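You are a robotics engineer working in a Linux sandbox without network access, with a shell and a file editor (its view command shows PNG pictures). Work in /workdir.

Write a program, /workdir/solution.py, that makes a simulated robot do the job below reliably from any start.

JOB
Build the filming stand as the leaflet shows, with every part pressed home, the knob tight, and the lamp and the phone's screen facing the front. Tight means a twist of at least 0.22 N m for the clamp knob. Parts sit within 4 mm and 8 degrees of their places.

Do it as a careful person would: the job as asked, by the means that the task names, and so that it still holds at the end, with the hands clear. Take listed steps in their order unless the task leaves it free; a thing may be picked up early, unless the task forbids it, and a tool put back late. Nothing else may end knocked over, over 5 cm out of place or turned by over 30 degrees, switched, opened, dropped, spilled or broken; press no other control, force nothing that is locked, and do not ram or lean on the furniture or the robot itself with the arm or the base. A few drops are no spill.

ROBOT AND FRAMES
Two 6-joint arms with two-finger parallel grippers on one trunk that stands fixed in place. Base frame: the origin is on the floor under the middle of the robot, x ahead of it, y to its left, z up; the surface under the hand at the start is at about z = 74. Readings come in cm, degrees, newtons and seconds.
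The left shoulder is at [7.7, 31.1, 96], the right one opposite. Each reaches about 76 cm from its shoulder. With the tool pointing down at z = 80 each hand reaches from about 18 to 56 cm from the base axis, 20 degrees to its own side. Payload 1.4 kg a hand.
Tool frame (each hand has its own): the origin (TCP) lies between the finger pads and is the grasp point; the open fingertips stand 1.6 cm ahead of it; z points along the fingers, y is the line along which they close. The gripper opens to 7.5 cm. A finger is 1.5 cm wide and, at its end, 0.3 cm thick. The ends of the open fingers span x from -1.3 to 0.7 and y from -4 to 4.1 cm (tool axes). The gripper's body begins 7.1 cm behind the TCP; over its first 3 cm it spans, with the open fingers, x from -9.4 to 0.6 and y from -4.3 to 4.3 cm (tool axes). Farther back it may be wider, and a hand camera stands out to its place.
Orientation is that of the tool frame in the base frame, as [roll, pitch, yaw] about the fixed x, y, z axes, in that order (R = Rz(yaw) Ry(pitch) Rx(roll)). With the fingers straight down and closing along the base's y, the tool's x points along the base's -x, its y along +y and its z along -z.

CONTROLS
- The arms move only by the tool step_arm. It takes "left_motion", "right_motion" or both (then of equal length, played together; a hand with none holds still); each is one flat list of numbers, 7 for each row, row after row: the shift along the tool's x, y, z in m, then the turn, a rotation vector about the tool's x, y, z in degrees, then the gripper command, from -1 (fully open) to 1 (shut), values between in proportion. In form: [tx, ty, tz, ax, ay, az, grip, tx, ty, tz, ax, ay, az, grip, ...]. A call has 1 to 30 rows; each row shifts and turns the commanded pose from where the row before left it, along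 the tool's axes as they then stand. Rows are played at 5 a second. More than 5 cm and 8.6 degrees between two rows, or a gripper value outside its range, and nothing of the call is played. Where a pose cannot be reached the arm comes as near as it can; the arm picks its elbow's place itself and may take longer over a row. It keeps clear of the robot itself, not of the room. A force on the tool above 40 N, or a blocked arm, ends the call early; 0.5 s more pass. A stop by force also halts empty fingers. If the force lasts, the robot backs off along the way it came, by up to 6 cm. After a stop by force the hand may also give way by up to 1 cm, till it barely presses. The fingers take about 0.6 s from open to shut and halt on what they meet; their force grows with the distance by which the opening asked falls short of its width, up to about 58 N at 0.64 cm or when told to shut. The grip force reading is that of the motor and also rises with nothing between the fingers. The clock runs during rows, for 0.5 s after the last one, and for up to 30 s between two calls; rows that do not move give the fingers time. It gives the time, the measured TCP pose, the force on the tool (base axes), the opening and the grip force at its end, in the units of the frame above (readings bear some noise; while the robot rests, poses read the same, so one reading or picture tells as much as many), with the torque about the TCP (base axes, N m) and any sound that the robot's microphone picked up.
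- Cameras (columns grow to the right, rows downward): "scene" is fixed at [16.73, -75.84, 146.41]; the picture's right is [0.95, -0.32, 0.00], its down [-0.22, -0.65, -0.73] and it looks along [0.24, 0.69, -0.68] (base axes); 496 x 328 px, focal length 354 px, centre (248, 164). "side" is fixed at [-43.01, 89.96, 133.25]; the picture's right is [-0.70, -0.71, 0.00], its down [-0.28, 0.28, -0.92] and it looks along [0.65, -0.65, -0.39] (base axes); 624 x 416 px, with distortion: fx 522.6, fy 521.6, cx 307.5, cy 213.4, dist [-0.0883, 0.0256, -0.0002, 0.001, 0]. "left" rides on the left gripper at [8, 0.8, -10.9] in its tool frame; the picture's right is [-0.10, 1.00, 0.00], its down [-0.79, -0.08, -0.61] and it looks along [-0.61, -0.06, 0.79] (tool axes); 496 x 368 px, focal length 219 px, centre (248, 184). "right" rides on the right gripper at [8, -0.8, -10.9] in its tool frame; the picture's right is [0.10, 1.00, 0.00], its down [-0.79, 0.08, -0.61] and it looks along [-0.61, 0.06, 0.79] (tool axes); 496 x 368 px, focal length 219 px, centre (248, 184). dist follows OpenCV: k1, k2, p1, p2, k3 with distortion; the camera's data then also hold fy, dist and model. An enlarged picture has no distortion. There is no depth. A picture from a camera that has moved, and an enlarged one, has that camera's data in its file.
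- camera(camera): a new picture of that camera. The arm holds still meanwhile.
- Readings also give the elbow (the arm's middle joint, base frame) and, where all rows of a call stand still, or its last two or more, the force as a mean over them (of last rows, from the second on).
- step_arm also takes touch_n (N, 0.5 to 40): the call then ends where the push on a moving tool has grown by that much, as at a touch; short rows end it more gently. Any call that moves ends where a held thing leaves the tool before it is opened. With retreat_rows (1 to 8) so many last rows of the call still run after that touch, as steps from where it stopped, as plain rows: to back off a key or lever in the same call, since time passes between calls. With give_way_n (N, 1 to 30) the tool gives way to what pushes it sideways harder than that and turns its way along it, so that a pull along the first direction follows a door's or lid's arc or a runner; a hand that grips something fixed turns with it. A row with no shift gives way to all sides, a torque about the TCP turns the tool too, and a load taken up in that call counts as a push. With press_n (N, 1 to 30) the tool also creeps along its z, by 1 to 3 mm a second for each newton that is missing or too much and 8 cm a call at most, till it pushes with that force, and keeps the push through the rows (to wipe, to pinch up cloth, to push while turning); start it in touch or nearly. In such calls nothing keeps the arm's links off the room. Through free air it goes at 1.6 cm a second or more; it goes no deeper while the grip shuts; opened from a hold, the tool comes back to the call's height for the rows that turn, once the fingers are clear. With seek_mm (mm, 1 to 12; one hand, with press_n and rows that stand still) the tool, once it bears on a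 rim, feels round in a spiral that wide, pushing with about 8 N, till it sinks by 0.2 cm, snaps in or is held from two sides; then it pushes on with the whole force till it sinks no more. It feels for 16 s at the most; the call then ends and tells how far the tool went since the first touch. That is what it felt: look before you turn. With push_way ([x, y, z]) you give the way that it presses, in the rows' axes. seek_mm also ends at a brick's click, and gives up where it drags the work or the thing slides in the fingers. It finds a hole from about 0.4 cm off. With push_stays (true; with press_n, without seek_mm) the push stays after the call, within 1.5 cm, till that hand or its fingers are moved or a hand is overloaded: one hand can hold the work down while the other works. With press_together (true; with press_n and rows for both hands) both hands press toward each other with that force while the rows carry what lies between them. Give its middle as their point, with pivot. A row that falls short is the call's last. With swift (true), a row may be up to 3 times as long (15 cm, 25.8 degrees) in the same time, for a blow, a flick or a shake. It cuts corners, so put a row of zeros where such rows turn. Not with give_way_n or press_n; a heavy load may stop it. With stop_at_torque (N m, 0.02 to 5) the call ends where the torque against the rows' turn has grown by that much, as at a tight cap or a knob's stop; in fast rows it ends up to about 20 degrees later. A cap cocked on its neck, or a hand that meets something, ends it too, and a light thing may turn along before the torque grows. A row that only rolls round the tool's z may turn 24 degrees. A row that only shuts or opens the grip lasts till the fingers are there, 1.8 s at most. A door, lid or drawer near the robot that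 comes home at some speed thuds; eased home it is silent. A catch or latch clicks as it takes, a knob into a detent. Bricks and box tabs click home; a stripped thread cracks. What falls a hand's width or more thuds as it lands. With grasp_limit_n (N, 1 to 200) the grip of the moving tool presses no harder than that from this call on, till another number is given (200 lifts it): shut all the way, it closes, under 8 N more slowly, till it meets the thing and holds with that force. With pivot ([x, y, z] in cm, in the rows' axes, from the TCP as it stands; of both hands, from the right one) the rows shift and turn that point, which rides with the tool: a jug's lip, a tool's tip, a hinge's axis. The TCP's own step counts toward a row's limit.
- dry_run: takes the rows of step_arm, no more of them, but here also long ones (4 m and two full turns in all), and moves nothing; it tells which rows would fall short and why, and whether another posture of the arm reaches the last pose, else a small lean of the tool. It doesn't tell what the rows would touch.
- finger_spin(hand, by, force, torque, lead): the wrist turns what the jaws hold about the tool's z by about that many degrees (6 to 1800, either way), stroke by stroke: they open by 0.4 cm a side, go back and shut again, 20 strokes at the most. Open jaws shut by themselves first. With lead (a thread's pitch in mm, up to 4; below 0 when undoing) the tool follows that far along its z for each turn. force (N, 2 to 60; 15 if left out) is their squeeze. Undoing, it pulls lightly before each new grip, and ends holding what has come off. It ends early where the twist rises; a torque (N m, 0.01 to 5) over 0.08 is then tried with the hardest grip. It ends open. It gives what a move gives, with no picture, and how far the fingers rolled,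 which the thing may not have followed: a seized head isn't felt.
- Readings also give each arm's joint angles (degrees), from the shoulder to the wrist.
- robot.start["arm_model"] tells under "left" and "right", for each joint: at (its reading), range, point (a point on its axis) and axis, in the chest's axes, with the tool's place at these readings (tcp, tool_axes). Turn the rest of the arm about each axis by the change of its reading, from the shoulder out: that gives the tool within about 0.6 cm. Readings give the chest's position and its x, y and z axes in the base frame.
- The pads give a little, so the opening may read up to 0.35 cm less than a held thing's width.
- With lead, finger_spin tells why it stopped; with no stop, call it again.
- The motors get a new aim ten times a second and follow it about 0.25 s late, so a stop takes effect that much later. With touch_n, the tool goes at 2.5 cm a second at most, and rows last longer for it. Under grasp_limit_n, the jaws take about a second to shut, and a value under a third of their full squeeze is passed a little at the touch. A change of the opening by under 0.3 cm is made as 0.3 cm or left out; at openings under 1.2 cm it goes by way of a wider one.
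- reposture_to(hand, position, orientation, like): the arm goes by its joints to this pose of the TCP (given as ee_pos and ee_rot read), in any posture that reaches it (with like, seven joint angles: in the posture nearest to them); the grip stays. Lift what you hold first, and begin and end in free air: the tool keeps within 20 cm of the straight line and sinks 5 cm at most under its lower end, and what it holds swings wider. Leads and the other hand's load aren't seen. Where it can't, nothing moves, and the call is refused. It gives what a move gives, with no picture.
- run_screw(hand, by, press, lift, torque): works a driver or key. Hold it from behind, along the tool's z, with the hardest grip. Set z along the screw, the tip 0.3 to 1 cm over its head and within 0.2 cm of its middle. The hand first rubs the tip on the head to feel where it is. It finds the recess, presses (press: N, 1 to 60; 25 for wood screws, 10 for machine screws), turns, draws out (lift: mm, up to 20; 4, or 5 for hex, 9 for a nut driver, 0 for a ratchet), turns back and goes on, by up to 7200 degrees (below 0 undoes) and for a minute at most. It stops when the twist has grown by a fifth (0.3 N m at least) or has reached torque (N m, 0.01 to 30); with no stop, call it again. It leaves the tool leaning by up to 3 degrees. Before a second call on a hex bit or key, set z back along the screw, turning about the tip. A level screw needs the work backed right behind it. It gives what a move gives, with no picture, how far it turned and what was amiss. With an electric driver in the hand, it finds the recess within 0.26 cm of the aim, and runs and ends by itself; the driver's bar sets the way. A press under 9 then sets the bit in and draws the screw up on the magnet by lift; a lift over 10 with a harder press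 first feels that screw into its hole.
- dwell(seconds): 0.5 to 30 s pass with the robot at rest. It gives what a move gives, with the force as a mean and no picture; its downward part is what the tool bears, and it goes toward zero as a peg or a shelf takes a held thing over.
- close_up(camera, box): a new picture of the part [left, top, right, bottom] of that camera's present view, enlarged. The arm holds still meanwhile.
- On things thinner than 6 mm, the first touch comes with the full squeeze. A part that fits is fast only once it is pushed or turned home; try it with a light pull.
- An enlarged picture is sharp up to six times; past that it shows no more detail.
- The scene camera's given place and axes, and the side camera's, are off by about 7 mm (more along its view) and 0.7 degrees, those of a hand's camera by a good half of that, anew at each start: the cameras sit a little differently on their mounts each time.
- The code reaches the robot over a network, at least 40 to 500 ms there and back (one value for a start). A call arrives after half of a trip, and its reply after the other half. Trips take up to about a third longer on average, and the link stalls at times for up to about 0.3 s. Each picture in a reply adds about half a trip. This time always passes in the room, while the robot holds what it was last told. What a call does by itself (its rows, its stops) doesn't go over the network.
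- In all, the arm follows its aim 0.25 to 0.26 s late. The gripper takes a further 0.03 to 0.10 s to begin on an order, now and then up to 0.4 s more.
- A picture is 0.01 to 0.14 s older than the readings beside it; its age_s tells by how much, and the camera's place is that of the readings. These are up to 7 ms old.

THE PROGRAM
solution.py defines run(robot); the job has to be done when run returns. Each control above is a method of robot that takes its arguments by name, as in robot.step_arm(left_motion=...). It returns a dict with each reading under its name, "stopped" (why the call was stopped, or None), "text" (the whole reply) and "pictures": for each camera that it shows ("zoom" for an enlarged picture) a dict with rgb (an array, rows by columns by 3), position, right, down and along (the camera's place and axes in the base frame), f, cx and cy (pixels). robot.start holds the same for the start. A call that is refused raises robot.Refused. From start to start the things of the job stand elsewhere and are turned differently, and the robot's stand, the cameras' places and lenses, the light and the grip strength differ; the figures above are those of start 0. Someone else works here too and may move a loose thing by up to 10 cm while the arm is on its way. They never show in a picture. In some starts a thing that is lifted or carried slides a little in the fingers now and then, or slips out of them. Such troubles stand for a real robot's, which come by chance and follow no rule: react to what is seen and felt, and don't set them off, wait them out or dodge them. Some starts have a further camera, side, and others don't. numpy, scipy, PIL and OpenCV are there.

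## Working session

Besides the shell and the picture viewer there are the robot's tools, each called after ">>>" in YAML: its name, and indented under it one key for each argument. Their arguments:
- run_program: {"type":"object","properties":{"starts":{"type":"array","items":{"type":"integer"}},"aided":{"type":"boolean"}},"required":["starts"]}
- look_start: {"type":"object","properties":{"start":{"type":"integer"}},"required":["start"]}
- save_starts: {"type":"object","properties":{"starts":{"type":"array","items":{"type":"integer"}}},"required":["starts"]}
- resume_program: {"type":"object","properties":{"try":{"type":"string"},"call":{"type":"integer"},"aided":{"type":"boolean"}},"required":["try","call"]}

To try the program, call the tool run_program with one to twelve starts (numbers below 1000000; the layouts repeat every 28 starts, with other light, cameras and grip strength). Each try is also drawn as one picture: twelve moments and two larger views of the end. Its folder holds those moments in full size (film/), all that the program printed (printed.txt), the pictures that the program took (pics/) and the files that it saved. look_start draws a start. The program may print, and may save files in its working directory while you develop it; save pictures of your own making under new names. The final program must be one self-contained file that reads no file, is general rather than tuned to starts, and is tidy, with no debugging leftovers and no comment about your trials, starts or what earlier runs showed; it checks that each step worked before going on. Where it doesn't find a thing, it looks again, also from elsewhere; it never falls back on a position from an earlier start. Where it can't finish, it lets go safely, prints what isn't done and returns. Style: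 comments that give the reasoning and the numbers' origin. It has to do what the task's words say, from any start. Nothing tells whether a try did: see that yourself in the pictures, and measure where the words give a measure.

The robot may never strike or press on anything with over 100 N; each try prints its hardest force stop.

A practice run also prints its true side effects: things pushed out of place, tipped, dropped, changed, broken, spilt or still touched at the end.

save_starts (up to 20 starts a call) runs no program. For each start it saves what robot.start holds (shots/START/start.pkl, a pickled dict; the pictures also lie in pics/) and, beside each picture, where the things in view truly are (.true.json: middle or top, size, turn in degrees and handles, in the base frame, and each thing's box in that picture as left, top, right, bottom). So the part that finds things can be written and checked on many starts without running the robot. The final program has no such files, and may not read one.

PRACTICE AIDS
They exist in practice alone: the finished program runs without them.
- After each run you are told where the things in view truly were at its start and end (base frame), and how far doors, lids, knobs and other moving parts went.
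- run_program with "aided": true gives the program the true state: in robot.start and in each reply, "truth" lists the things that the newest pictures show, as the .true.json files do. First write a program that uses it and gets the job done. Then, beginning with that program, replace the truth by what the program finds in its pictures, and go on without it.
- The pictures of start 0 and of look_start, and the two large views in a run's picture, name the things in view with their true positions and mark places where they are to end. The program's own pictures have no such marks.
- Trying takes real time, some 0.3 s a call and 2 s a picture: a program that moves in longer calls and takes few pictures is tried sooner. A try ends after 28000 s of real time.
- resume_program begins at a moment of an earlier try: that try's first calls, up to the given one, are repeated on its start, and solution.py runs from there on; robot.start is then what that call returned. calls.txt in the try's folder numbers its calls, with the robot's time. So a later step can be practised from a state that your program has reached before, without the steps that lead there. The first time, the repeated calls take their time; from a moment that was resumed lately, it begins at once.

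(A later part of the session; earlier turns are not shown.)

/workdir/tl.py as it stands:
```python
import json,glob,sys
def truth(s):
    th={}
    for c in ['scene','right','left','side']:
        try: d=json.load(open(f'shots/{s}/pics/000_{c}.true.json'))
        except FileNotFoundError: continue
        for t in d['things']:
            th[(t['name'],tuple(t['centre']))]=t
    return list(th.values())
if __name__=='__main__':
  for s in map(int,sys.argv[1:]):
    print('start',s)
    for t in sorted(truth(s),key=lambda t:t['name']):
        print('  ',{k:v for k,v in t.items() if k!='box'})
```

View /workdir/v/all0.png

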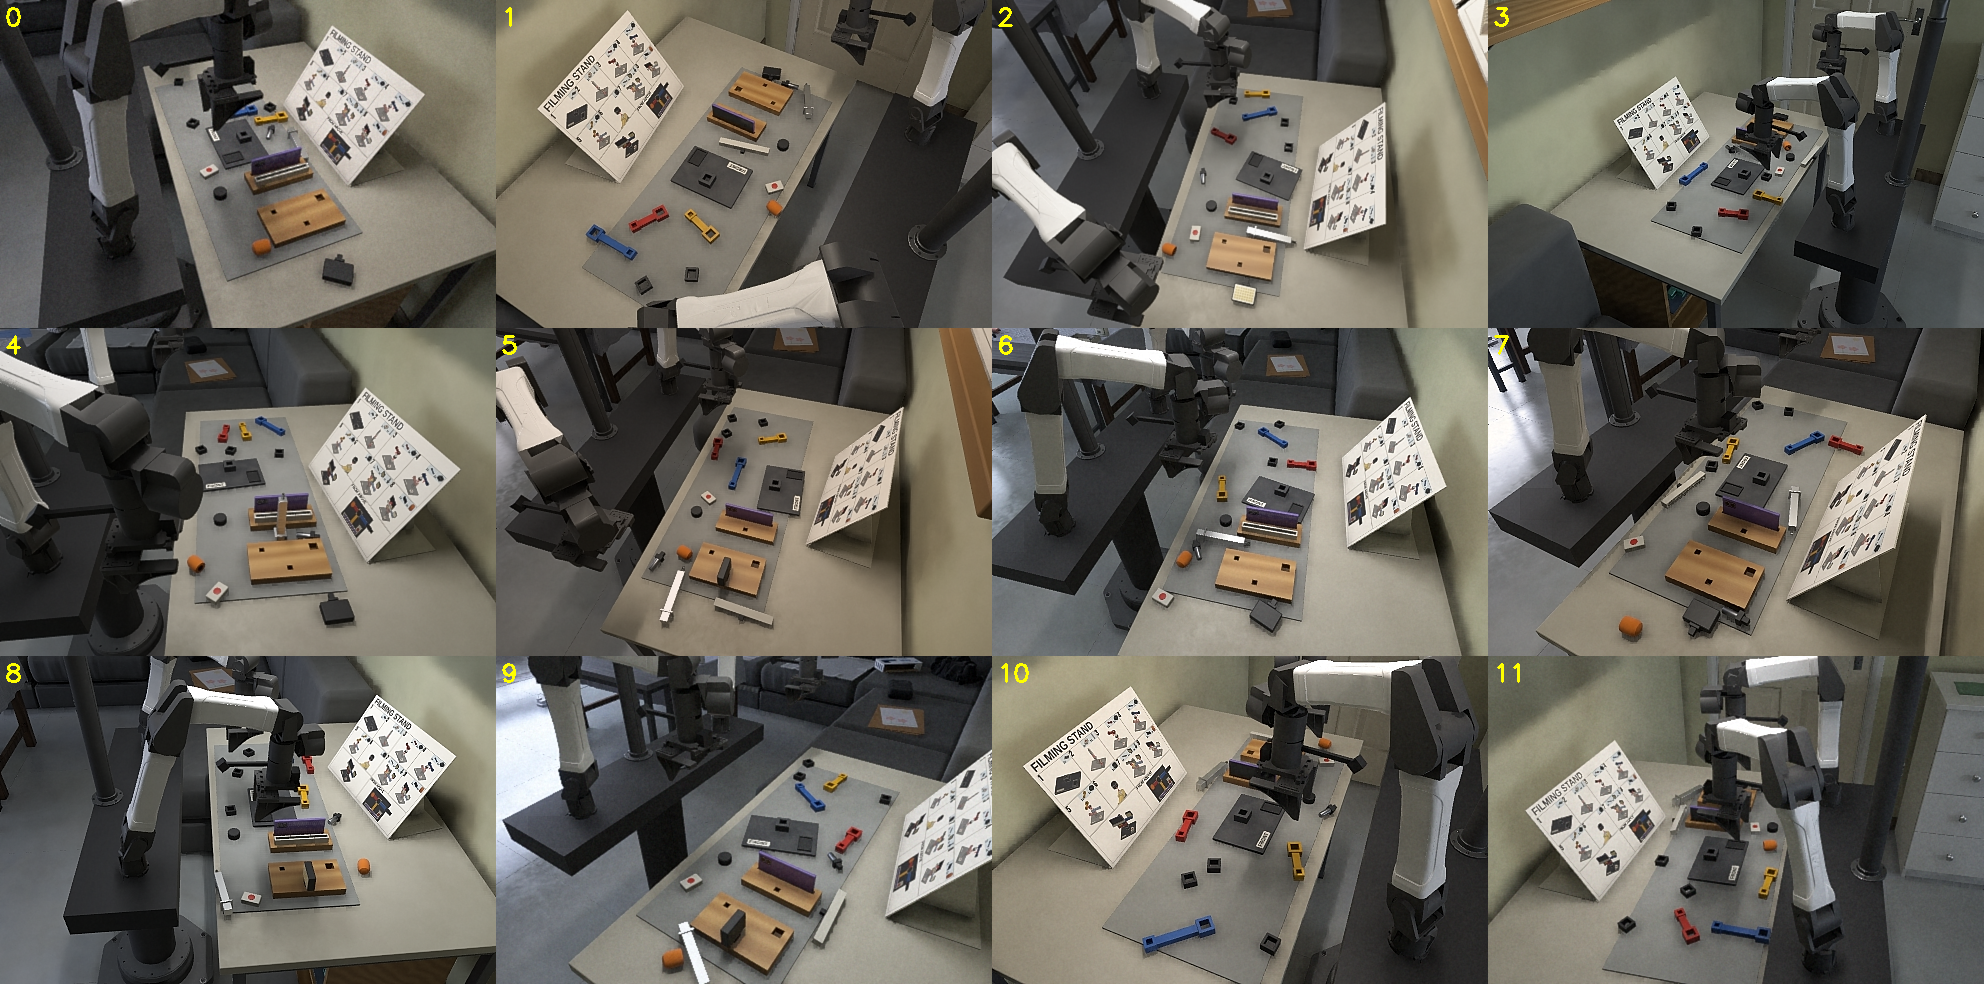

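```bash
cd /workdir; ls -R runs/003_start0 | head -60; cat runs/003_start0/calls.txt; python3 - <<'E'
import cv2,numpy as np,glob
f=sorted(glob.glob('runs/003_start0/pics/*zoom*.png'))
print(f)
ims=[cv2.resize(cv2.imread(x),(992,700),interpolation=cv2.INTER_CUBIC) for x in f]
cv2.imwrite('v/a.png',np.vstack([np.hstack(ims[:2]),np.hstack([cv2.rotate(i,cv2.ROTATE_180) for i in ims[2:4]])]))
E
```

```text
runs/003_start0:
calls.txt
film
film.png
pics
printed.txt
solution.py

runs/003_start0/film:
00_0s.png
01_0s.png
02_0s.png
03_0s.png
04_0s.png
05_0s.png
06_2s.png
07_2s.png
08_2s.png
09_2s.png
10_2s.png
11_2s.png

runs/003_start0/pics:
000_left.json
000_left.png
000_right.json
000_right.png
000_scene.json
000_scene.png
000_side.json
000_side.png
001_zoom.json
001_zoom.png
002_zoom.json
002_zoom.png
003_zoom.json
003_zoom.png
004_zoom.json
004_zoom.png
1 0.1 s close_up
2 0.6 s close_up
3 0.9 s close_up
4 1.3 s close_up
['runs/003_start0/pics/001_zoom.png', 'runs/003_start0/pics/002_zoom.png', 'runs/003_start0/pics/003_zoom.png', 'runs/003_start0/pics/004_zoom.png']
```

View /workdir/v/a.png

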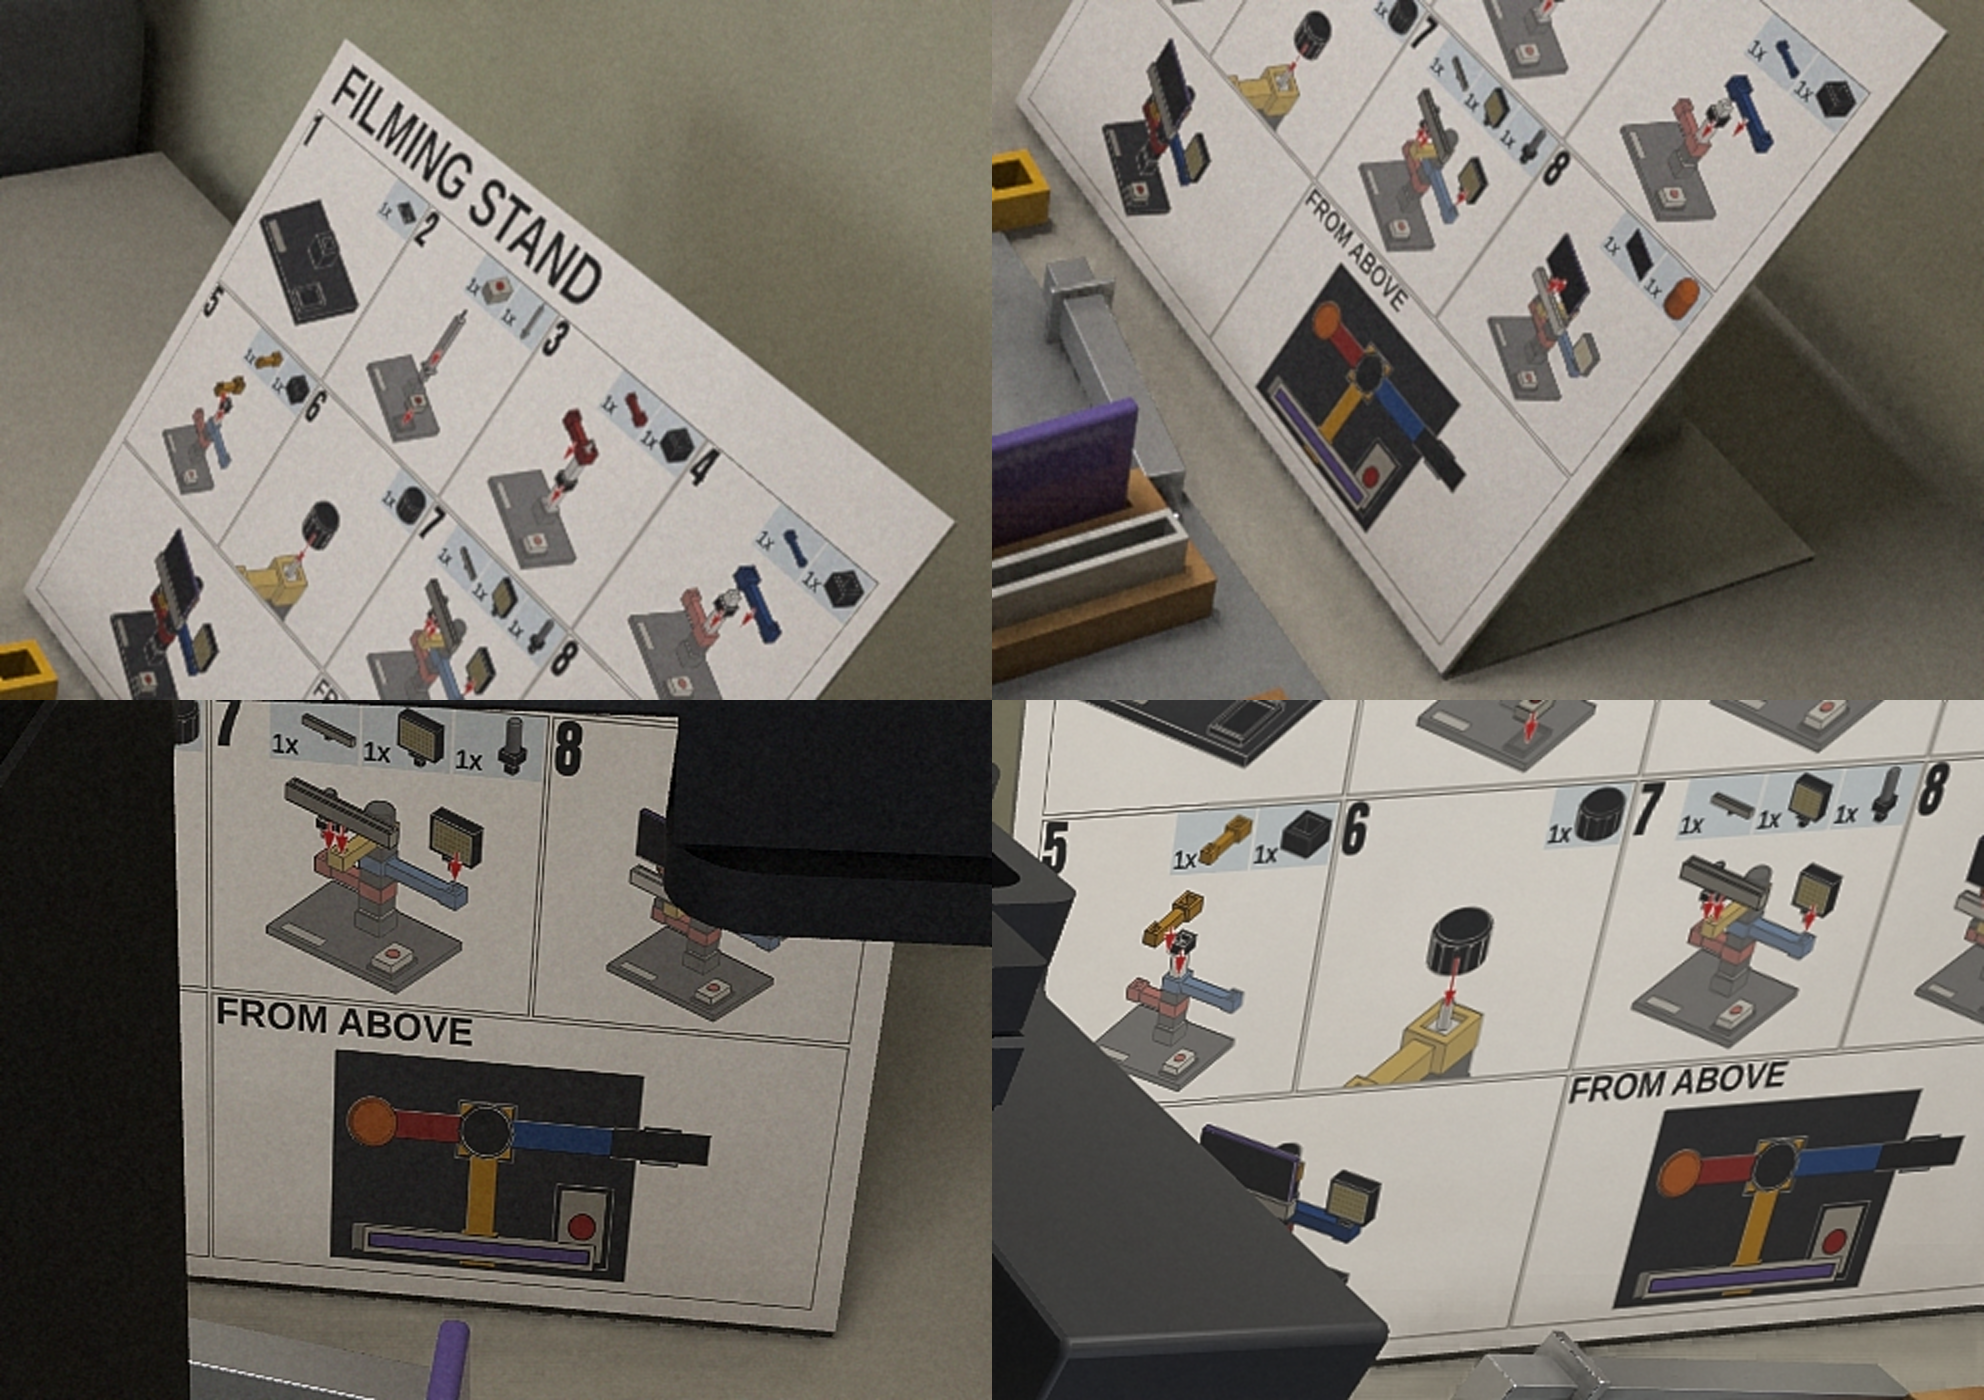

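View /workdir/runs/003_start0/film.png

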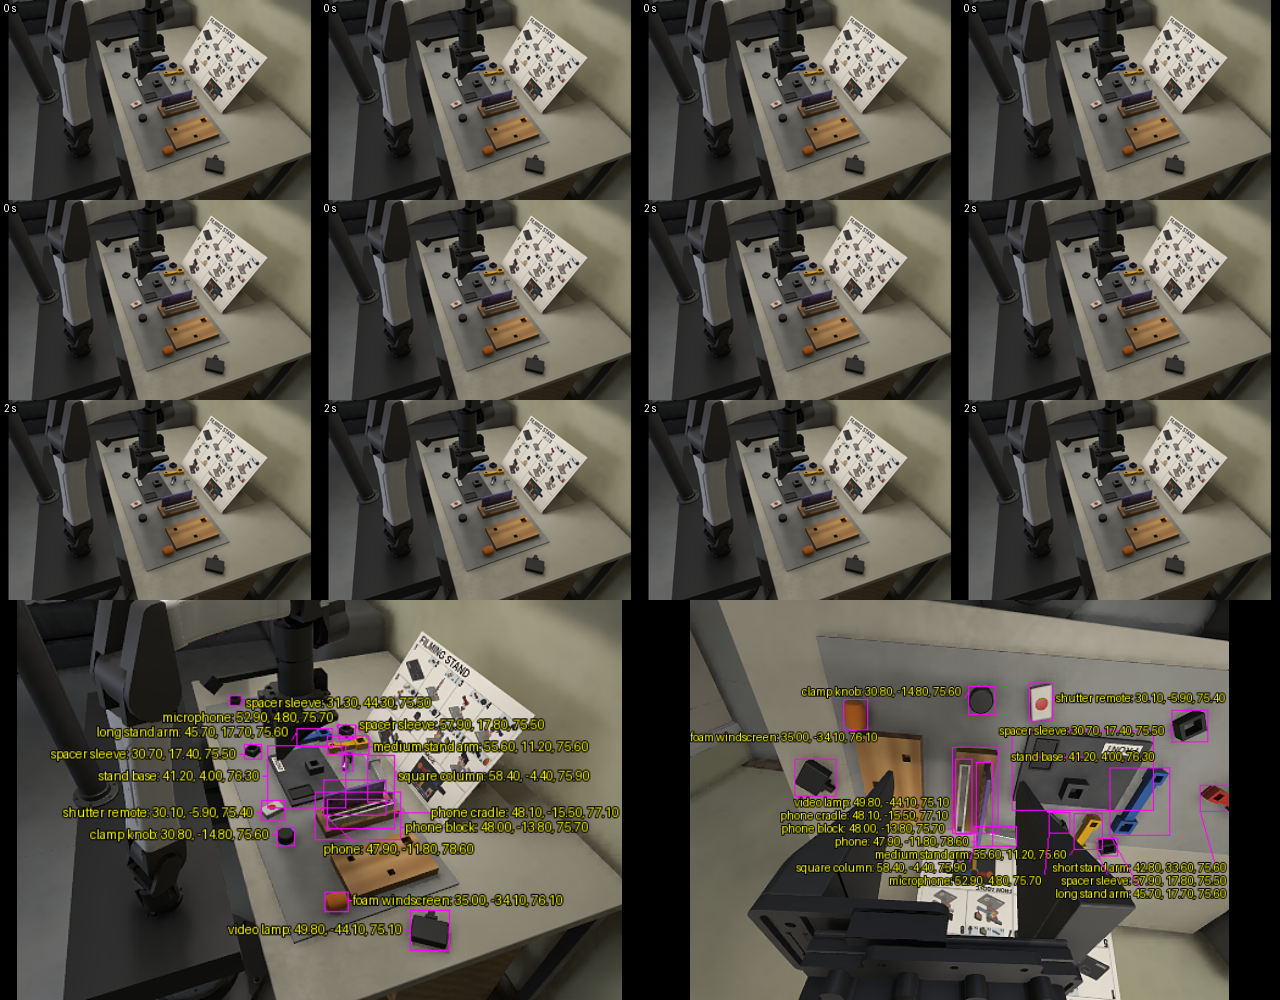

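```bash
cd /workdir; python3 - <<'E'
from tl import truth
import pickle
names=['stand base','square column','shutter remote','clamp knob','phone cradle','video lamp','microphone','foam windscreen','phone']
for n in names+['short stand arm','long stand arm','medium stand arm','spacer sleeve','work board','parts block','phone block']:
    print(n)
    out=[]
    for s in range(28):
        T=[t for t in truth(s) if t['name']==n]
        out.append(f"{s}:"+"|".join(f"{t['centre'][0]:.0f},{t['centre'][1]:.0f},{t['centre'][2]:.1f} y{t['yaw']:.0f} t{t['tilt']}" for t in T))
    print('  '+'; '.join(out))
    print('  sizes',set(tuple(t['size']) for s in range(28) for t in truth(s) if t['name']==n))
print(set(t['name'] for s in range(28) for t in truth(s)))
for s in range(28):
    d=pickle.load(open(f'shots/{s}/start.pkl','rb'))
    print(s,d['left_ee_pos'],d['right_ee_pos'],d['chest position'],d['arm_model']['left']['point'][0],d['arm_model']['right']['point'][0],list(d['pictures']),d['pictures']['scene']['position'],d['pictures']['right']['f'])
E
```

```text
stand base
  0:41,4,76.3 y-88 t0; 1:53,4,76.3 y3 t0; 2:55,8,76.3 y165 t0; 3:52,10,76.3 y90 t0; 4:46,10,76.3 y5 t0; 5:59,2,76.3 y95 t0; 6:57,4,76.3 y-13 t0; 7:36,3,76.3 y-88 t0; 8:45,6,76.3 y-91 t0; 9:47,1,76.3 y21 t0; 10:46,1,76.3 y-90 t0; 11:36,-9,76.3 y-90 t0; 12:52,2,76.3 y-87 t0; 13:41,-2,76.3 y-89 t0; 14:45,-3,76.3 y-90 t0; 15:47,4,76.3 y1 t0; 16:53,5,76.3 y93 t0; 17:53,11,76.3 y126 t0; 18:46,2,76.3 y-92 t0; 19:29,-8,76.3 y-177 t0; 20:48,-13,76.3 y-87 t0; 21:53,4,76.3 y74 t0; 22:46,-16,76.3 y-168 t0; 23:50,12,76.3 y16 t0; 24:46,-3,76.3 y-90 t0; 25:45,-8,76.3 y178 t0; 26:52,-1,76.3 y-178 t0; 27:46,-5,76.3 y-174 t0
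  sizes {(20.0, 14.0, 3.4)}
square column
  0:58,-4,75.9 y-95 t93; 1:41,-37,75.9 y-64 t93; 2:59,-16,75.9 y-3 t93; 3:55,-5,75.9 y167 t93; 4:58,-18,82.4 y-3 t0; 5:40,-43,75.6 y93 t90; 6:44,-17,75.9 y2 t93; 7:50,-4,75.9 y-73 t93; 8:27,-30,75.9 y99 t93; 9:51,-42,75.6 y-33 t96; 10:65,-15,75.6 y-85 t90; 11:55,-42,75.6 y-123 t90; 12:31,-23,75.9 y8 t93; 13:54,-8,75.9 y52 t93; 14:63,-12,75.9 y15 t91; 15:66,-24,75.5 y14 t94; 16:31,-34,75.8 y-113 t94; 17:33,-28,75.9 y89 t93; 18:56,-38,82.4 y153 t0; 19:36,-31,75.9 y174 t93; 20:39,-39,75.9 y-27 t93; 21:68,1,75.8 y19 t97; 22:62,-20,75.6 y-131 t90; 23:64,-5,75.7 y-38 t96; 24:32,-30,75.9 y176 t94; 25:29,-26,76.0 y125 t86; 26:50,-40,75.9 y-174 t93; 27:62,-18,75.9 y-26 t91
  sizes {(3.2, 3.2, 15.6)}
shutter remote
  0:30,-6,75.4 y109 t0; 1:35,-1,75.4 y137 t0; 2:35,-18,75.4 y5 t0; 3:38,0,75.4 y-172 t0; 4:41,-34,75.4 y-40 t0; 5:37,-10,75.4 y-121 t0; 6:35,-37,74.8 y-105 t0; 7:20,-30,75.4 y-45 t0; 8:34,-33,75.4 y-113 t0; 9:38,-27,75.4 y-18 t0; 10:34,-35,75.4 y-66 t0; 11:28,-26,75.4 y15 t0; 12:32,-36,75.4 y6 t0; 13:27,-36,75.4 y128 t0; 14:63,-48,74.8 y11 t0; 15:37,-36,75.4 y-153 t0; 16:42,-41,74.8 y29 t0; 17:34,1,75.4 y-115 t0; 18:30,1,75.4 y-103 t0; 19:21,-37,75.4 y-62 t0; 20:42,-57,75.4 y65 t0; 21:36,-22,75.4 y-142 t0; 22:27,-34,75.2 y-174 t18; 23:38,-36,75.4 y83 t0; 24:35,-35,75.4 y-82 t0; 25:31,-34,75.4 y82 t0; 26:36,-7,75.4 y-166 t0; 27:45,-36,75.4 y-90 t0
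  sizes {(3.0, 4.8, 1.6)}
clamp knob
  0:31,-15,75.6 y2 t0; 1:40,-16,75.6 y1 t0; 2:38,-8,75.6 y92 t0; 3:38,-11,75.6 y-83 t0; 4:42,-10,75.6 y0 t0; 5:35,-16,75.6 y0 t0; 6:43,-10,75.6 y-164 t0; 7:29,-13,75.6 y-134 t0; 8:32,-8,75.6 y118 t0; 9:40,-16,75.6 y-1 t0; 10:34,-15,75.6 y-72 t0; 11:23,-28,75.6 y165 t0; 12:31,-14,75.6 y3 t0; 13:34,-18,75.6 y-76 t0; 14:36,-20,75.6 y-34 t0; 15:35,-16,75.6 y0 t0; 16:38,-11,75.6 y63 t0; 17:40,-7,75.6 y-90 t0; 18:39,-14,75.6 y-30 t0; 19:25,-21,75.6 y-156 t0; 20:36,-33,75.6 y1 t0; 21:41,-14,75.6 y2 t0; 22:34,-29,75.6 y0 t0; 23:36,-8,75.6 y160 t0; 24:35,-20,75.6 y0 t0; 25:32,-19,75.6 y-85 t0; 26:39,-15,75.6 y-1 t0; 27:35,-25,75.6 y142 t0
  sizes {(3.6, 3.6, 2.0)}
phone cradle
  0:48,-16,77.1 y2 t0; 1:50,-9,75.5 y14 t90; 2:52,-10,77.1 y-1 t0; 3:31,-16,74.9 y85 t90; 4:59,-13,77.1 y0 t0; 5:58,-43,75.0 y178 t73; 6:57,-12,77.1 y1 t0; 7:20,-9,75.5 y79 t90; 8:50,-14,77.1 y-1 t0; 9:69,-18,75.3 y92 t103; 10:55,-42,75.1 y-2 t97; 11:55,-26,75.2 y-85 t72; 12:48,-16,77.1 y3 t0; 13:28,-6,75.5 y-59 t90; 14:51,-22,77.1 y0 t0; 15:41,-8,75.5 y19 t90; 16:51,-14,77.1 y0 t0; 17:56,-12,77.1 y-1 t0; 18:52,-21,75.5 y-6 t90; 19:53,-33,75.5 y-87 t90; 20:64,-39,75.5 y-4 t90; 21:56,-21,75.5 y176 t90; 22:51,-31,77.1 y0 t0; 23:51,-14,77.1 y-1 t0; 24:57,-28,75.5 y173 t90; 25:43,7,75.5 y143 t90; 26:56,-18,77.1 y-1 t0; 27:51,-31,77.1 y-1 t0
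  sizes {(15.6, 1.8, 3.4)}
video lamp
  0:50,-44,75.1 y-35 t91; 1:57,-42,75.5 y20 t98; 2:54,-33,75.5 y178 t99; 3:55,-40,75.5 y-3 t99; 4:66,-40,75.1 y2 t91; 5:51,-35,78.7 y-90 t0; 6:60,-35,75.6 y-21 t97; 7:44,-40,75.4 y179 t82; 8:49,-30,78.7 y-91 t0; 9:56,-35,78.7 y-91 t0; 10:51,-35,78.7 y-90 t0; 11:40,-51,75.6 y-19 t98; 12:48,-32,78.7 y-87 t0; 13:51,-44,75.6 y-86 t92; 14:50,-47,75.4 y114 t88; 15:51,-35,78.7 y-90 t0; 16:50,-30,78.7 y-90 t0; 17:54,-38,75.3 y155 t85; 18:48,-40,75.6 y57 t95; 19:43,-52,75.1 y-157 t91; 20:44,-62,75.1 y-27 t91; 21:58,-40,75.4 y115 t88; 22:50,-58,75.1 y149 t91; 23:50,-30,78.7 y-91 t0; 24:50,-47,75.4 y-110 t88; 25:50,-39,78.7 y-91 t0; 26:54,-23,76.5 y179 t64; 27:55,-58,75.1 y5 t91
  sizes {(6.4, 2.2, 6.6)}
microphone
  0:53,5,75.7 y-126 t95; 1:49,-40,75.7 y-167 t95; 2:32,3,75.7 y-76 t95; 3:63,-5,75.7 y-32 t95; 4:65,-19,75.7 y160 t95; 5:31,-36,75.7 y-102 t95; 6:38,-22,75.7 y-58 t95; 7:50,-36,75.7 y175 t95; 8:63,-3,75.2 y42 t85; 9:64,-1,75.7 y139 t95; 10:28,-11,75.4 y149 t90; 11:31,-51,75.7 y8 t95; 12:35,-42,75.1 y101 t95; 13:52,-2,75.7 y-176 t95; 14:56,-4,75.7 y45 t95; 15:31,1,75.7 y-6 t95; 16:26,-22,75.1 y-170 t95; 17:67,-30,75.5 y-47 t91; 18:64,-32,75.4 y-2 t102; 19:47,-14,75.7 y47 t95; 20:42,-33,75.7 y-106 t95; 21:66,-38,75.6 y-161 t97; 22:58,-51,75.7 y10 t95; 23:39,-21,75.7 y-165 t95; 24:35,-43,75.7 y-124 t95; 25:65,-19,75.1 y20 t95; 26:38,-37,75.7 y-38 t95; 27:30,-52,75.6 y-178 t96
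  sizes {(2.2, 2.2, 6.1)}
foam windscreen
  0:35,-34,76.1 y-1 t89; 1:32,5,76.0 y-140 t74; 2:29,-25,76.1 y-106 t91; 3:43,-18,76.1 y-153 t89; 4:36,-25,76.1 y-141 t90; 5:38,-31,76.1 y163 t89; 6:36,-26,76.1 y78 t89; 7:33,-48,75.5 y96 t89; 8:66,-25,75.5 y75 t89; 9:48,-45,75.5 y-40 t89; 10:37,-46,75.5 y-108 t89; 11:22,-18,76.1 y-63 t89; 12:28,-32,76.1 y10 t89; 13:36,-45,75.7 y-131 t104; 14:29,-10,76.1 y-41 t89; 15:29,-6,76.1 y169 t88; 16:47,-40,75.5 y15 t89; 17:72,-7,75.5 y-123 t89; 18:33,-36,76.1 y-175 t89; 19:21,-30,76.1 y69 t89; 20:64,-22,76.1 y-51 t88; 21:43,-44,75.5 y-82 t89; 22:28,-25,76.1 y-56 t90; 23:32,-29,76.1 y-12 t89; 24:62,-13,76.1 y166 t89; 25:30,-5,76.1 y166 t89; 26:33,4,76.1 y-70 t87; 27:29,-12,76.1 y-93 t89
  sizes {(3.1, 3.1, 4.0)}
phone
  0:48,-12,78.6 y-178 t0; 1:57,-15,78.6 y-179 t0; 2:52,-6,78.6 y179 t0; 3:57,-13,78.6 y-180 t0; 4:59,-10,78.6 y180 t0; 5:52,-15,78.6 y180 t0; 6:57,-9,78.6 y-179 t0; 7:42,-12,78.6 y-178 t0; 8:50,-10,78.6 y179 t0; 9:57,-15,78.6 y179 t0; 10:52,-15,78.6 y180 t0; 11:42,-25,78.6 y180 t0; 12:48,-12,78.6 y-177 t0; 13:47,-18,78.6 y-179 t0; 14:51,-19,78.6 y-180 t0; 15:52,-15,78.6 y180 t0; 16:51,-10,78.6 y180 t0; 17:56,-8,78.6 y179 t0; 18:52,-14,78.6 y178 t0; 19:41,-22,78.6 y-180 t0; 20:53,-32,78.6 y-179 t0; 21:58,-12,78.6 y-178 t0; 22:51,-28,78.6 y-180 t0; 23:51,-10,78.6 y179 t0; 24:52,-19,78.6 y-180 t0; 25:51,-19,78.6 y179 t0; 26:56,-14,78.6 y179 t0; 27:51,-27,78.6 y179 t0
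  sizes {(14.8, 0.9, 7.1)}
short stand arm
  0:43,34,75.6 y75 t0; 1:60,24,75.6 y-119 t0; 2:35,23,75.6 y-21 t0; 3:43,31,75.6 y-162 t0; 4:46,36,75.6 y-103 t0; 5:31,14,75.6 y101 t0; 6:63,22,75.6 y5 t0; 7:55,31,75.4 y179 t4; 8:62,29,75.6 y88 t0; 9:64,9,75.6 y84 t0; 10:61,9,75.6 y-80 t0; 11:38,18,75.6 y128 t0; 12:55,25,75.6 y114 t0; 13:53,11,75.6 y-93 t0; 14:31,4,75.6 y13 t0; 15:56,33,75.6 y-38 t0; 16:59,25,75.6 y30 t0; 17:55,43,75.6 y91 t0; 18:52,41,75.6 y170 t0; 19:25,6,75.6 y64 t0; 20:54,8,75.6 y116 t0; 21:66,9,75.6 y88 t0; 22:62,8,75.6 y111 t0; 23:32,19,75.6 y-32 t0; 24:62,28,75.6 y10 t0; 25:51,37,75.6 y-71 t0; 26:64,13,75.6 y-27 t0; 27:66,-4,75.0 y-79 t0
  sizes {(10.4, 3.4, 2.0)}
long stand arm
  0:46,18,75.6 y-178 t0; 1:65,34,75.6 y-179 t0; 2:47,37,75.6 y-152 t0; 3:68,16,75.6 y-98 t0; 4:64,40,75.6 y-56 t0; 5:42,4,75.6 y-88 t0; 6:50,37,75.6 y-36 t0; 7:43,26,75.6 y-119 t0; 8:54,39,75.6 y96 t0; 9:46,22,75.6 y145 t0; 10:47,39,75.6 y43 t0; 11:24,17,75.6 y-1 t0; 12:47,31,75.6 y-87 t0; 13:37,39,75.6 y-83 t0; 14:46,38,75.6 y118 t0; 15:45,37,75.6 y-80 t0; 16:59,39,75.6 y178 t0; 17:66,40,75.6 y160 t0; 18:59,25,75.6 y103 t0; 19:43,30,75.6 y-164 t0; 20:57,20,75.6 y-6 t0; 21:52,39,75.6 y76 t0; 22:49,26,75.6 y6 t0; 23:59,36,75.6 y-179 t0; 24:52,16,75.6 y126 t0; 25:36,36,75.6 y-178 t0; 26:41,22,75.6 y-159 t0; 27:58,21,75.6 y99 t0
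  sizes {(14.4, 3.4, 2.0)}
medium stand arm
  0:56,11,75.6 y-93 t0; 1:47,19,75.6 y75 t0; 2:45,48,75.6 y-80 t0; 3:36,17,75.6 y-90 t0; 4:53,37,75.6 y-174 t0; 5:50,26,75.6 y-61 t0; 6:38,4,75.6 y-164 t0; 7:24,12,75.6 y14 t0; 8:56,9,75.6 y-7 t0; 9:50,35,75.6 y172 t0; 10:31,10,75.6 y-157 t0; 11:21,-1,75.6 y174 t0; 12:27,-3,75.6 y23 t0; 13:48,29,75.6 y-32 t0; 14:35,22,75.6 y-28 t0; 15:33,44,75.5 y85 t13; 16:34,15,75.6 y160 t0; 17:48,33,75.6 y-13 t0; 18:60,7,75.6 y-58 t0; 19:33,19,75.6 y168 t0; 20:34,26,75.6 y-159 t0; 21:34,27,75.6 y163 t0; 22:45,14,75.6 y70 t0; 23:39,34,75.6 y87 t0; 24:45,33,75.6 y17 t0; 25:55,7,75.6 y-27 t0; 26:67,28,75.6 y140 t0; 27:42,18,75.6 y-9 t0
  sizes {(3.4, 10.9, 2.0)}
spacer sleeve
  0:31,17,75.5 y132 t0|58,18,75.5 y-154 t0|31,44,75.5 y-21 t0; 1:36,40,75.5 y-28 t0|51,39,75.5 y-26 t0|42,31,75.5 y-63 t0; 2:35,43,75.5 y-93 t0|61,21,75.5 y2 t0|58,34,75.5 y-178 t0; 3:42,6,75.5 y179 t0|50,44,75.5 y21 t0|65,37,75.5 y-65 t0; 4:37,26,75.5 y119 t0|47,24,75.5 y-116 t0|64,21,75.5 y169 t0; 5:32,24,75.5 y140 t0|44,35,75.5 y-55 t0|31,34,75.5 y-143 t0; 6:52,22,75.5 y87 t0|35,43,75.5 y-110 t0|51,48,75.5 y152 t0; 7:32,42,75.5 y15 t0|22,3,75.5 y106 t0|20,41,75.5 y51 t0; 8:41,39,75.5 y-56 t0|31,4,75.5 y-174 t0|35,26,75.5 y66 t0; 9:36,43,75.5 y150 t0|38,32,75.5 y175 t0|66,34,75.5 y-83 t0; 10:52,25,75.5 y-140 t0|49,19,75.5 y23 t0|29,34,75.5 y82 t0; 11:52,-5,75.5 y88 t0|41,6,75.5 y140 t0|53,20,75.5 y-28 t0; 12:33,18,75.5 y-154 t0|42,43,75.5 y119 t0|26,25,75.5 y-62 t0; 13:59,17,75.2 y91 t13|59,12,75.3 y22 t13|29,37,75.5 y-149 t0; 14:58,31,75.5 y-112 t0|31,34,75.5 y-128 t0|51,12,75.5 y-143 t0; 15:35,16,75.5 y-92 t0|29,31,75.5 y126 t0|42,21,75.5 y22 t0; 16:42,26,75.5 y93 t0|33,44,75.5 y-174 t0|47,41,75.5 y-174 t0; 17:46,49,75.5 y-77 t0|37,30,75.5 y38 t0|38,44,75.5 y-41 t0; 18:39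,38,75.5 y158 t0|42,29,75.5 y50 t0|32,44,75.5 y42 t0; 19:39,8,75.5 y104 t0|24,14,75.5 y-88 t0|28,28,75.5 y39 t0; 20:61,2,75.5 y-177 t0|31,-12,75.5 y-91 t0|32,15,75.5 y87 t0; 21:45,24,75.5 y-36 t0|39,5,75.5 y88 t0|62,37,75.5 y134 t0; 22:38,6,75.5 y7 t0|30,26,75.5 y4 t0|36,29,75.5 y159 t0; 23:38,41,75.5 y47 t0|29,8,75.5 y-82 t0|29,42,75.5 y114 t0; 24:37,36,75.5 y41 t0|32,6,75.5 y20 t0|36,22,75.5 y-126 t0; 25:60,-4,75.5 y-26 t0|55,22,75.5 y19 t0|29,24,75.5 y158 t0; 26:45,36,75.5 y146 t0|34,30,75.5 y81 t0|38,38,75.5 y55 t0; 27:64,9,75.3 y-141 t10|30,-1,75.5 y27 t0|30,21,75.5 y58 t0
  sizes {(3.2, 3.2, 1.8)}
work board
  0:; 1:; 2:46,10,74.3 y-91 t0; 3:50,3,74.3 y-90 t0; 4:; 5:46,1,74.3 y-90 t0; 6:50,7,74.3 y-89 t0; 7:; 8:; 9:; 10:; 11:36,-9,74.3 y-90 t0; 12:42,4,74.3 y-87 t0; 13:; 14:; 15:; 16:45,6,74.3 y-90 t0; 17:50,8,74.3 y-91 t0; 18:; 19:35,-6,74.3 y-90 t0; 20:47,-16,74.3 y-89 t0; 21:51,4,74.3 y-88 t0; 22:; 23:45,6,74.3 y-91 t0; 24:46,-3,74.3 y-90 t0; 25:46,-3,74.3 y-91 t0; 26:50,2,74.3 y-91 t0; 27:
  sizes {(84.0, 35.0, 0.6)}
parts block
  0:; 1:56,-32,75.7 y-89 t0; 2:; 3:; 4:58,-26,75.7 y-90 t0; 5:; 6:; 7:; 8:49,-28,75.7 y-91 t0; 9:; 10:; 11:; 12:; 13:; 14:50,-36,75.7 y-90 t0; 15:51,-32,75.7 y-90 t0; 16:; 17:; 18:; 19:; 20:; 21:; 22:50,-45,75.7 y-90 t0; 23:; 24:; 25:; 26:; 27:50,-44,75.7 y-91 t0
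  sizes {(11.0, 19.0, 2.2)}
phone block
  0:48,-14,75.7 y-88 t0; 1:; 2:; 3:; 4:; 5:; 6:; 7:42,-14,75.7 y-88 t0; 8:; 9:57,-17,75.7 y-91 t0; 10:52,-17,75.7 y-90 t0; 11:; 12:; 13:47,-20,75.7 y-89 t0; 14:; 15:; 16:; 17:; 18:52,-16,75.7 y-92 t0; 19:; 20:; 21:; 22:; 23:; 24:; 25:; 26:; 27:
  sizes {(7.0, 18.0, 2.2)}
{'shutter remote', 'medium stand arm', 'stand base', 'short stand arm', 'clamp knob', 'parts block', 'foam windscreen', 'long stand arm', 'microphone', 'phone block', 'video lamp', 'work board', 'square column', 'phone', 'spacer sleeve', 'phone cradle'}
0 [26.21, 46.21, 96.15] [29.37, -16.23, 102.94] [0.0, 0.02, 96.01] [6.0, 30.0, -4.09] [6.0, -30.0, -4.09] ['scene', 'right', 'left', 'side'] [ 16.73 -75.84 146.41] 219.4
1 [24.15, 48.67, 96.24] [28.05, -43.52, 96.31] [0.01, -0.0, 96.01] [6.0, 30.0, -4.09] [6.0, -30.0, -4.09] ['scene', 'right', 'left', 'side'] [ 16.1   50.46 170.44] 219.4
2 [32.8, 21.51, 96.46] [28.59, -43.18, 99.84] [0.0, 0.01, 95.99] [6.0, 30.0, -4.09] [6.0, -30.0, -4.09] ['scene', 'right', 'left', 'side'] [ 57.75 -57.23 168.62] 219.4
3 [32.43, 22.87, 96.52] [29.02, -41.97, 100.01] [0.01, -0.01, 96.0] [6.0, 30.0, -4.09] [6.0, -30.0, -4.09] ['scene', 'right', 'left', 'side'] [-12.35 133.83 178.32] 219.4
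4 [24.14, 48.91, 99.69] [28.37, -43.54, 99.4] [-0.02, -0.0, 96.0] [6.0, 30.0, -4.09] [6.0, -30.0, -4.09] ['scene', 'right', 'left', 'side'] [ 44.32 -80.54 143.53] 219.4
5 [30.95, 11.9, 96.71] [25.45, -46.91, 99.1] [0.02, 0.01, 96.0] [6.0, 30.0, -4.09] [6.0, -30.0, -4.09] ['scene', 'right', 'left', 'side'] [ 67.19 -71.34 158.9 ] 219.4
6 [30.85, 12.23, 96.64] [31.14, -11.51, 96.63] [-0.0, 0.01, 95.99] [6.0, 30.0, -4.09] [6.0, -30.0, -4.09] ['scene', 'right', 'left', 'side'] [ 61.93 -69.67 147.12] 219.4
7 [27.69, 44.02, 96.35] [29.7, -14.84, 96.47] [-0.01, -0.01, 96.0] [6.0, 30.0, -4.09] [6.0, -30.0, -4.09] ['scene', 'right', 'left', 'side'] [ 67.89 -70.94 145.77] 219.4
8 [31.83, 10.71, 96.53] [36.26, -21.53, 96.5] [0.0, 0.02, 96.0] [6.0, 30.0, -4.09] [6.0, -30.0, -4.09] ['scene', 'right', 'left', 'side'] [  25.24 -109.04  163.3 ] 219.4
9 [26.91, 44.97, 96.39] [28.85, -16.71, 99.06] [-0.0, -0.01, 95.98] [6.0, 30.0, -4.09] [6.0, -30.0, -4.09] ['scene', 'right', 'left', 'side'] [ 82.84 -73.66 141.64] 219.4
10 [30.73, 13.18, 96.49] [34.34, -19.3, 96.46] [0.0, 0.0, 96.01] [6.0, 30.0, -4.09] [6.0, -30.0, -4.09] ['scene', 'right', 'left', 'side'] [ 19.39  74.31 147.39] 219.4
11 [27.23, 1.99, 96.64] [29.82, -25.74, 100.26] [0.0, 0.01, 95.99] [6.0, 30.0, -4.09] [6.0, -30.0, -4.09] ['scene', 'right', 'left', 'side'] [  9.48  91.17 160.52] 219.4
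12 [30.32, 14.15, 96.54] [30.11, -14.18, 96.65] [0.0, -0.01, 96.03] [6.0, 30.0, -4.09] [6.0, -30.0, -4.09] ['scene', 'right', 'left', 'side'] [ 75.45 -87.77 177.32] 219.4
13 [30.55, 13.91, 96.49] [30.22, -13.7, 96.51] [-0.01, 0.0, 95.99] [6.0, 30.0, -4.09] [6.0, -30.0, -4.09] ['scene', 'right', 'left', 'side'] [ 11.18 -77.62 138.82] 219.4
14 [35.11, 18.37, 96.52] [27.73, -43.89, 96.28] [0.03, 0.0, 95.99] [6.0, 30.0, -4.09] [6.0, -30.0, -4.09] ['scene', 'right', 'left', 'side'] [ 29.96 -65.07 169.25] 219.4
15 [33.98, 20.29, 96.59] [28.87, -41.61, 96.39] [-0.03, -0.01, 96.0] [6.0, 30.0, -4.09] [6.0, -30.0, -4.09] ['scene', 'right', 'left', 'side'] [ 59.02 -63.32 159.56] 219.4
16 [30.53, 13.53, 96.6] [26.34, -46.35, 96.41] [0.01, 0.01, 95.98] [6.0, 30.0, -4.09] [6.0, -30.0, -4.09] ['scene', 'right', 'left', 'side'] [  1.13  80.15 145.28] 219.4
17 [35.93, 26.4, 96.55] [31.25, -11.13, 96.62] [0.0, -0.0, 95.98] [6.0, 30.0, -4.09] [6.0, -30.0, -4.09] ['scene', 'right', 'left', 'side'] [ 76.06 -51.65 164.39] 219.4
18 [27.87, 43.89, 96.12] [33.18, -21.39, 98.49] [-0.01, 0.01, 96.01] [6.0, 30.0, -4.09] [6.0, -30.0, -4.09] ['scene', 'right', 'left', 'side'] [ 86.54 -64.85 145.56] 219.4
19 [27.23, 2.16, 96.67] [29.93, -25.87, 99.73] [0.01, 0.01, 96.01] [6.0, 30.0, -4.09] [6.0, -30.0, -4.09] ['scene', 'right', 'left', 'side'] [ 11.17 -91.96 140.95] 219.4
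20 [26.97, 4.24, 96.64] [21.37, -51.33, 96.33] [0.01, -0.02, 95.99] [6.0, 30.0, -4.09] [6.0, -30.0, -4.09] ['scene', 'right', 'left', 'side'] [ 76.47 -60.17 171.  ] 219.4
21 [31.15, 12.53, 96.52] [29.98, -14.54, 99.51] [0.01, -0.0, 96.0] [6.0, 30.0, -4.09] [6.0, -30.0, -4.09] ['scene', 'right', 'left', 'side'] [ 77.09 -51.27 165.01] 219.4
22 [25.77, 9.29, 100.44] [23.88, -48.7, 96.44] [0.01, -0.01, 96.0] [6.0, 30.0, -4.09] [6.0, -30.0, -4.09] ['scene', 'right', 'left', 'side'] [  0.44 -86.97 196.6 ] 219.4
23 [34.34, 19.82, 96.56] [28.06, -43.63, 98.62] [0.02, -0.01, 95.99] [6.0, 30.0, -4.09] [6.0, -30.0, -4.09] ['scene', 'right', 'left', 'side'] [ 65.34 -64.43 153.65] 219.4
24 [25.45, 9.74, 101.91] [30.15, -14.36, 96.46] [0.01, 0.02, 96.01] [6.0, 30.0, -4.09] [6.0, -30.0, -4.09] ['scene', 'right', 'left', 'side'] [ 11.33 -73.28 151.65] 219.4
25 [30.87, 12.26, 96.58] [29.58, -15.35, 96.56] [-0.0, 0.0, 96.01] [6.0, 30.0, -4.09] [6.0, -30.0, -4.09] ['scene', 'right', 'left', 'side'] [ 20.36 -75.96 142.54] 219.4
26 [34.36, 19.44, 96.59] [27.15, -44.67, 101.01] [0.01, 0.02, 96.0] [6.0, 30.0, -4.09] [6.0, -30.0, -4.09] ['scene', 'right', 'left', 'side'] [ 81.73 -69.38 143.7 ] 219.4
27 [26.39, 6.35, 96.71] [24.6, -47.94, 96.31] [0.01, -0.01, 95.99] [6.0, 30.0, -4.09] [6.0, -30.0, -4.09] ['scene', 'right', 'left', 'side'] [ 65.85 -92.55 147.56] 219.4
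```

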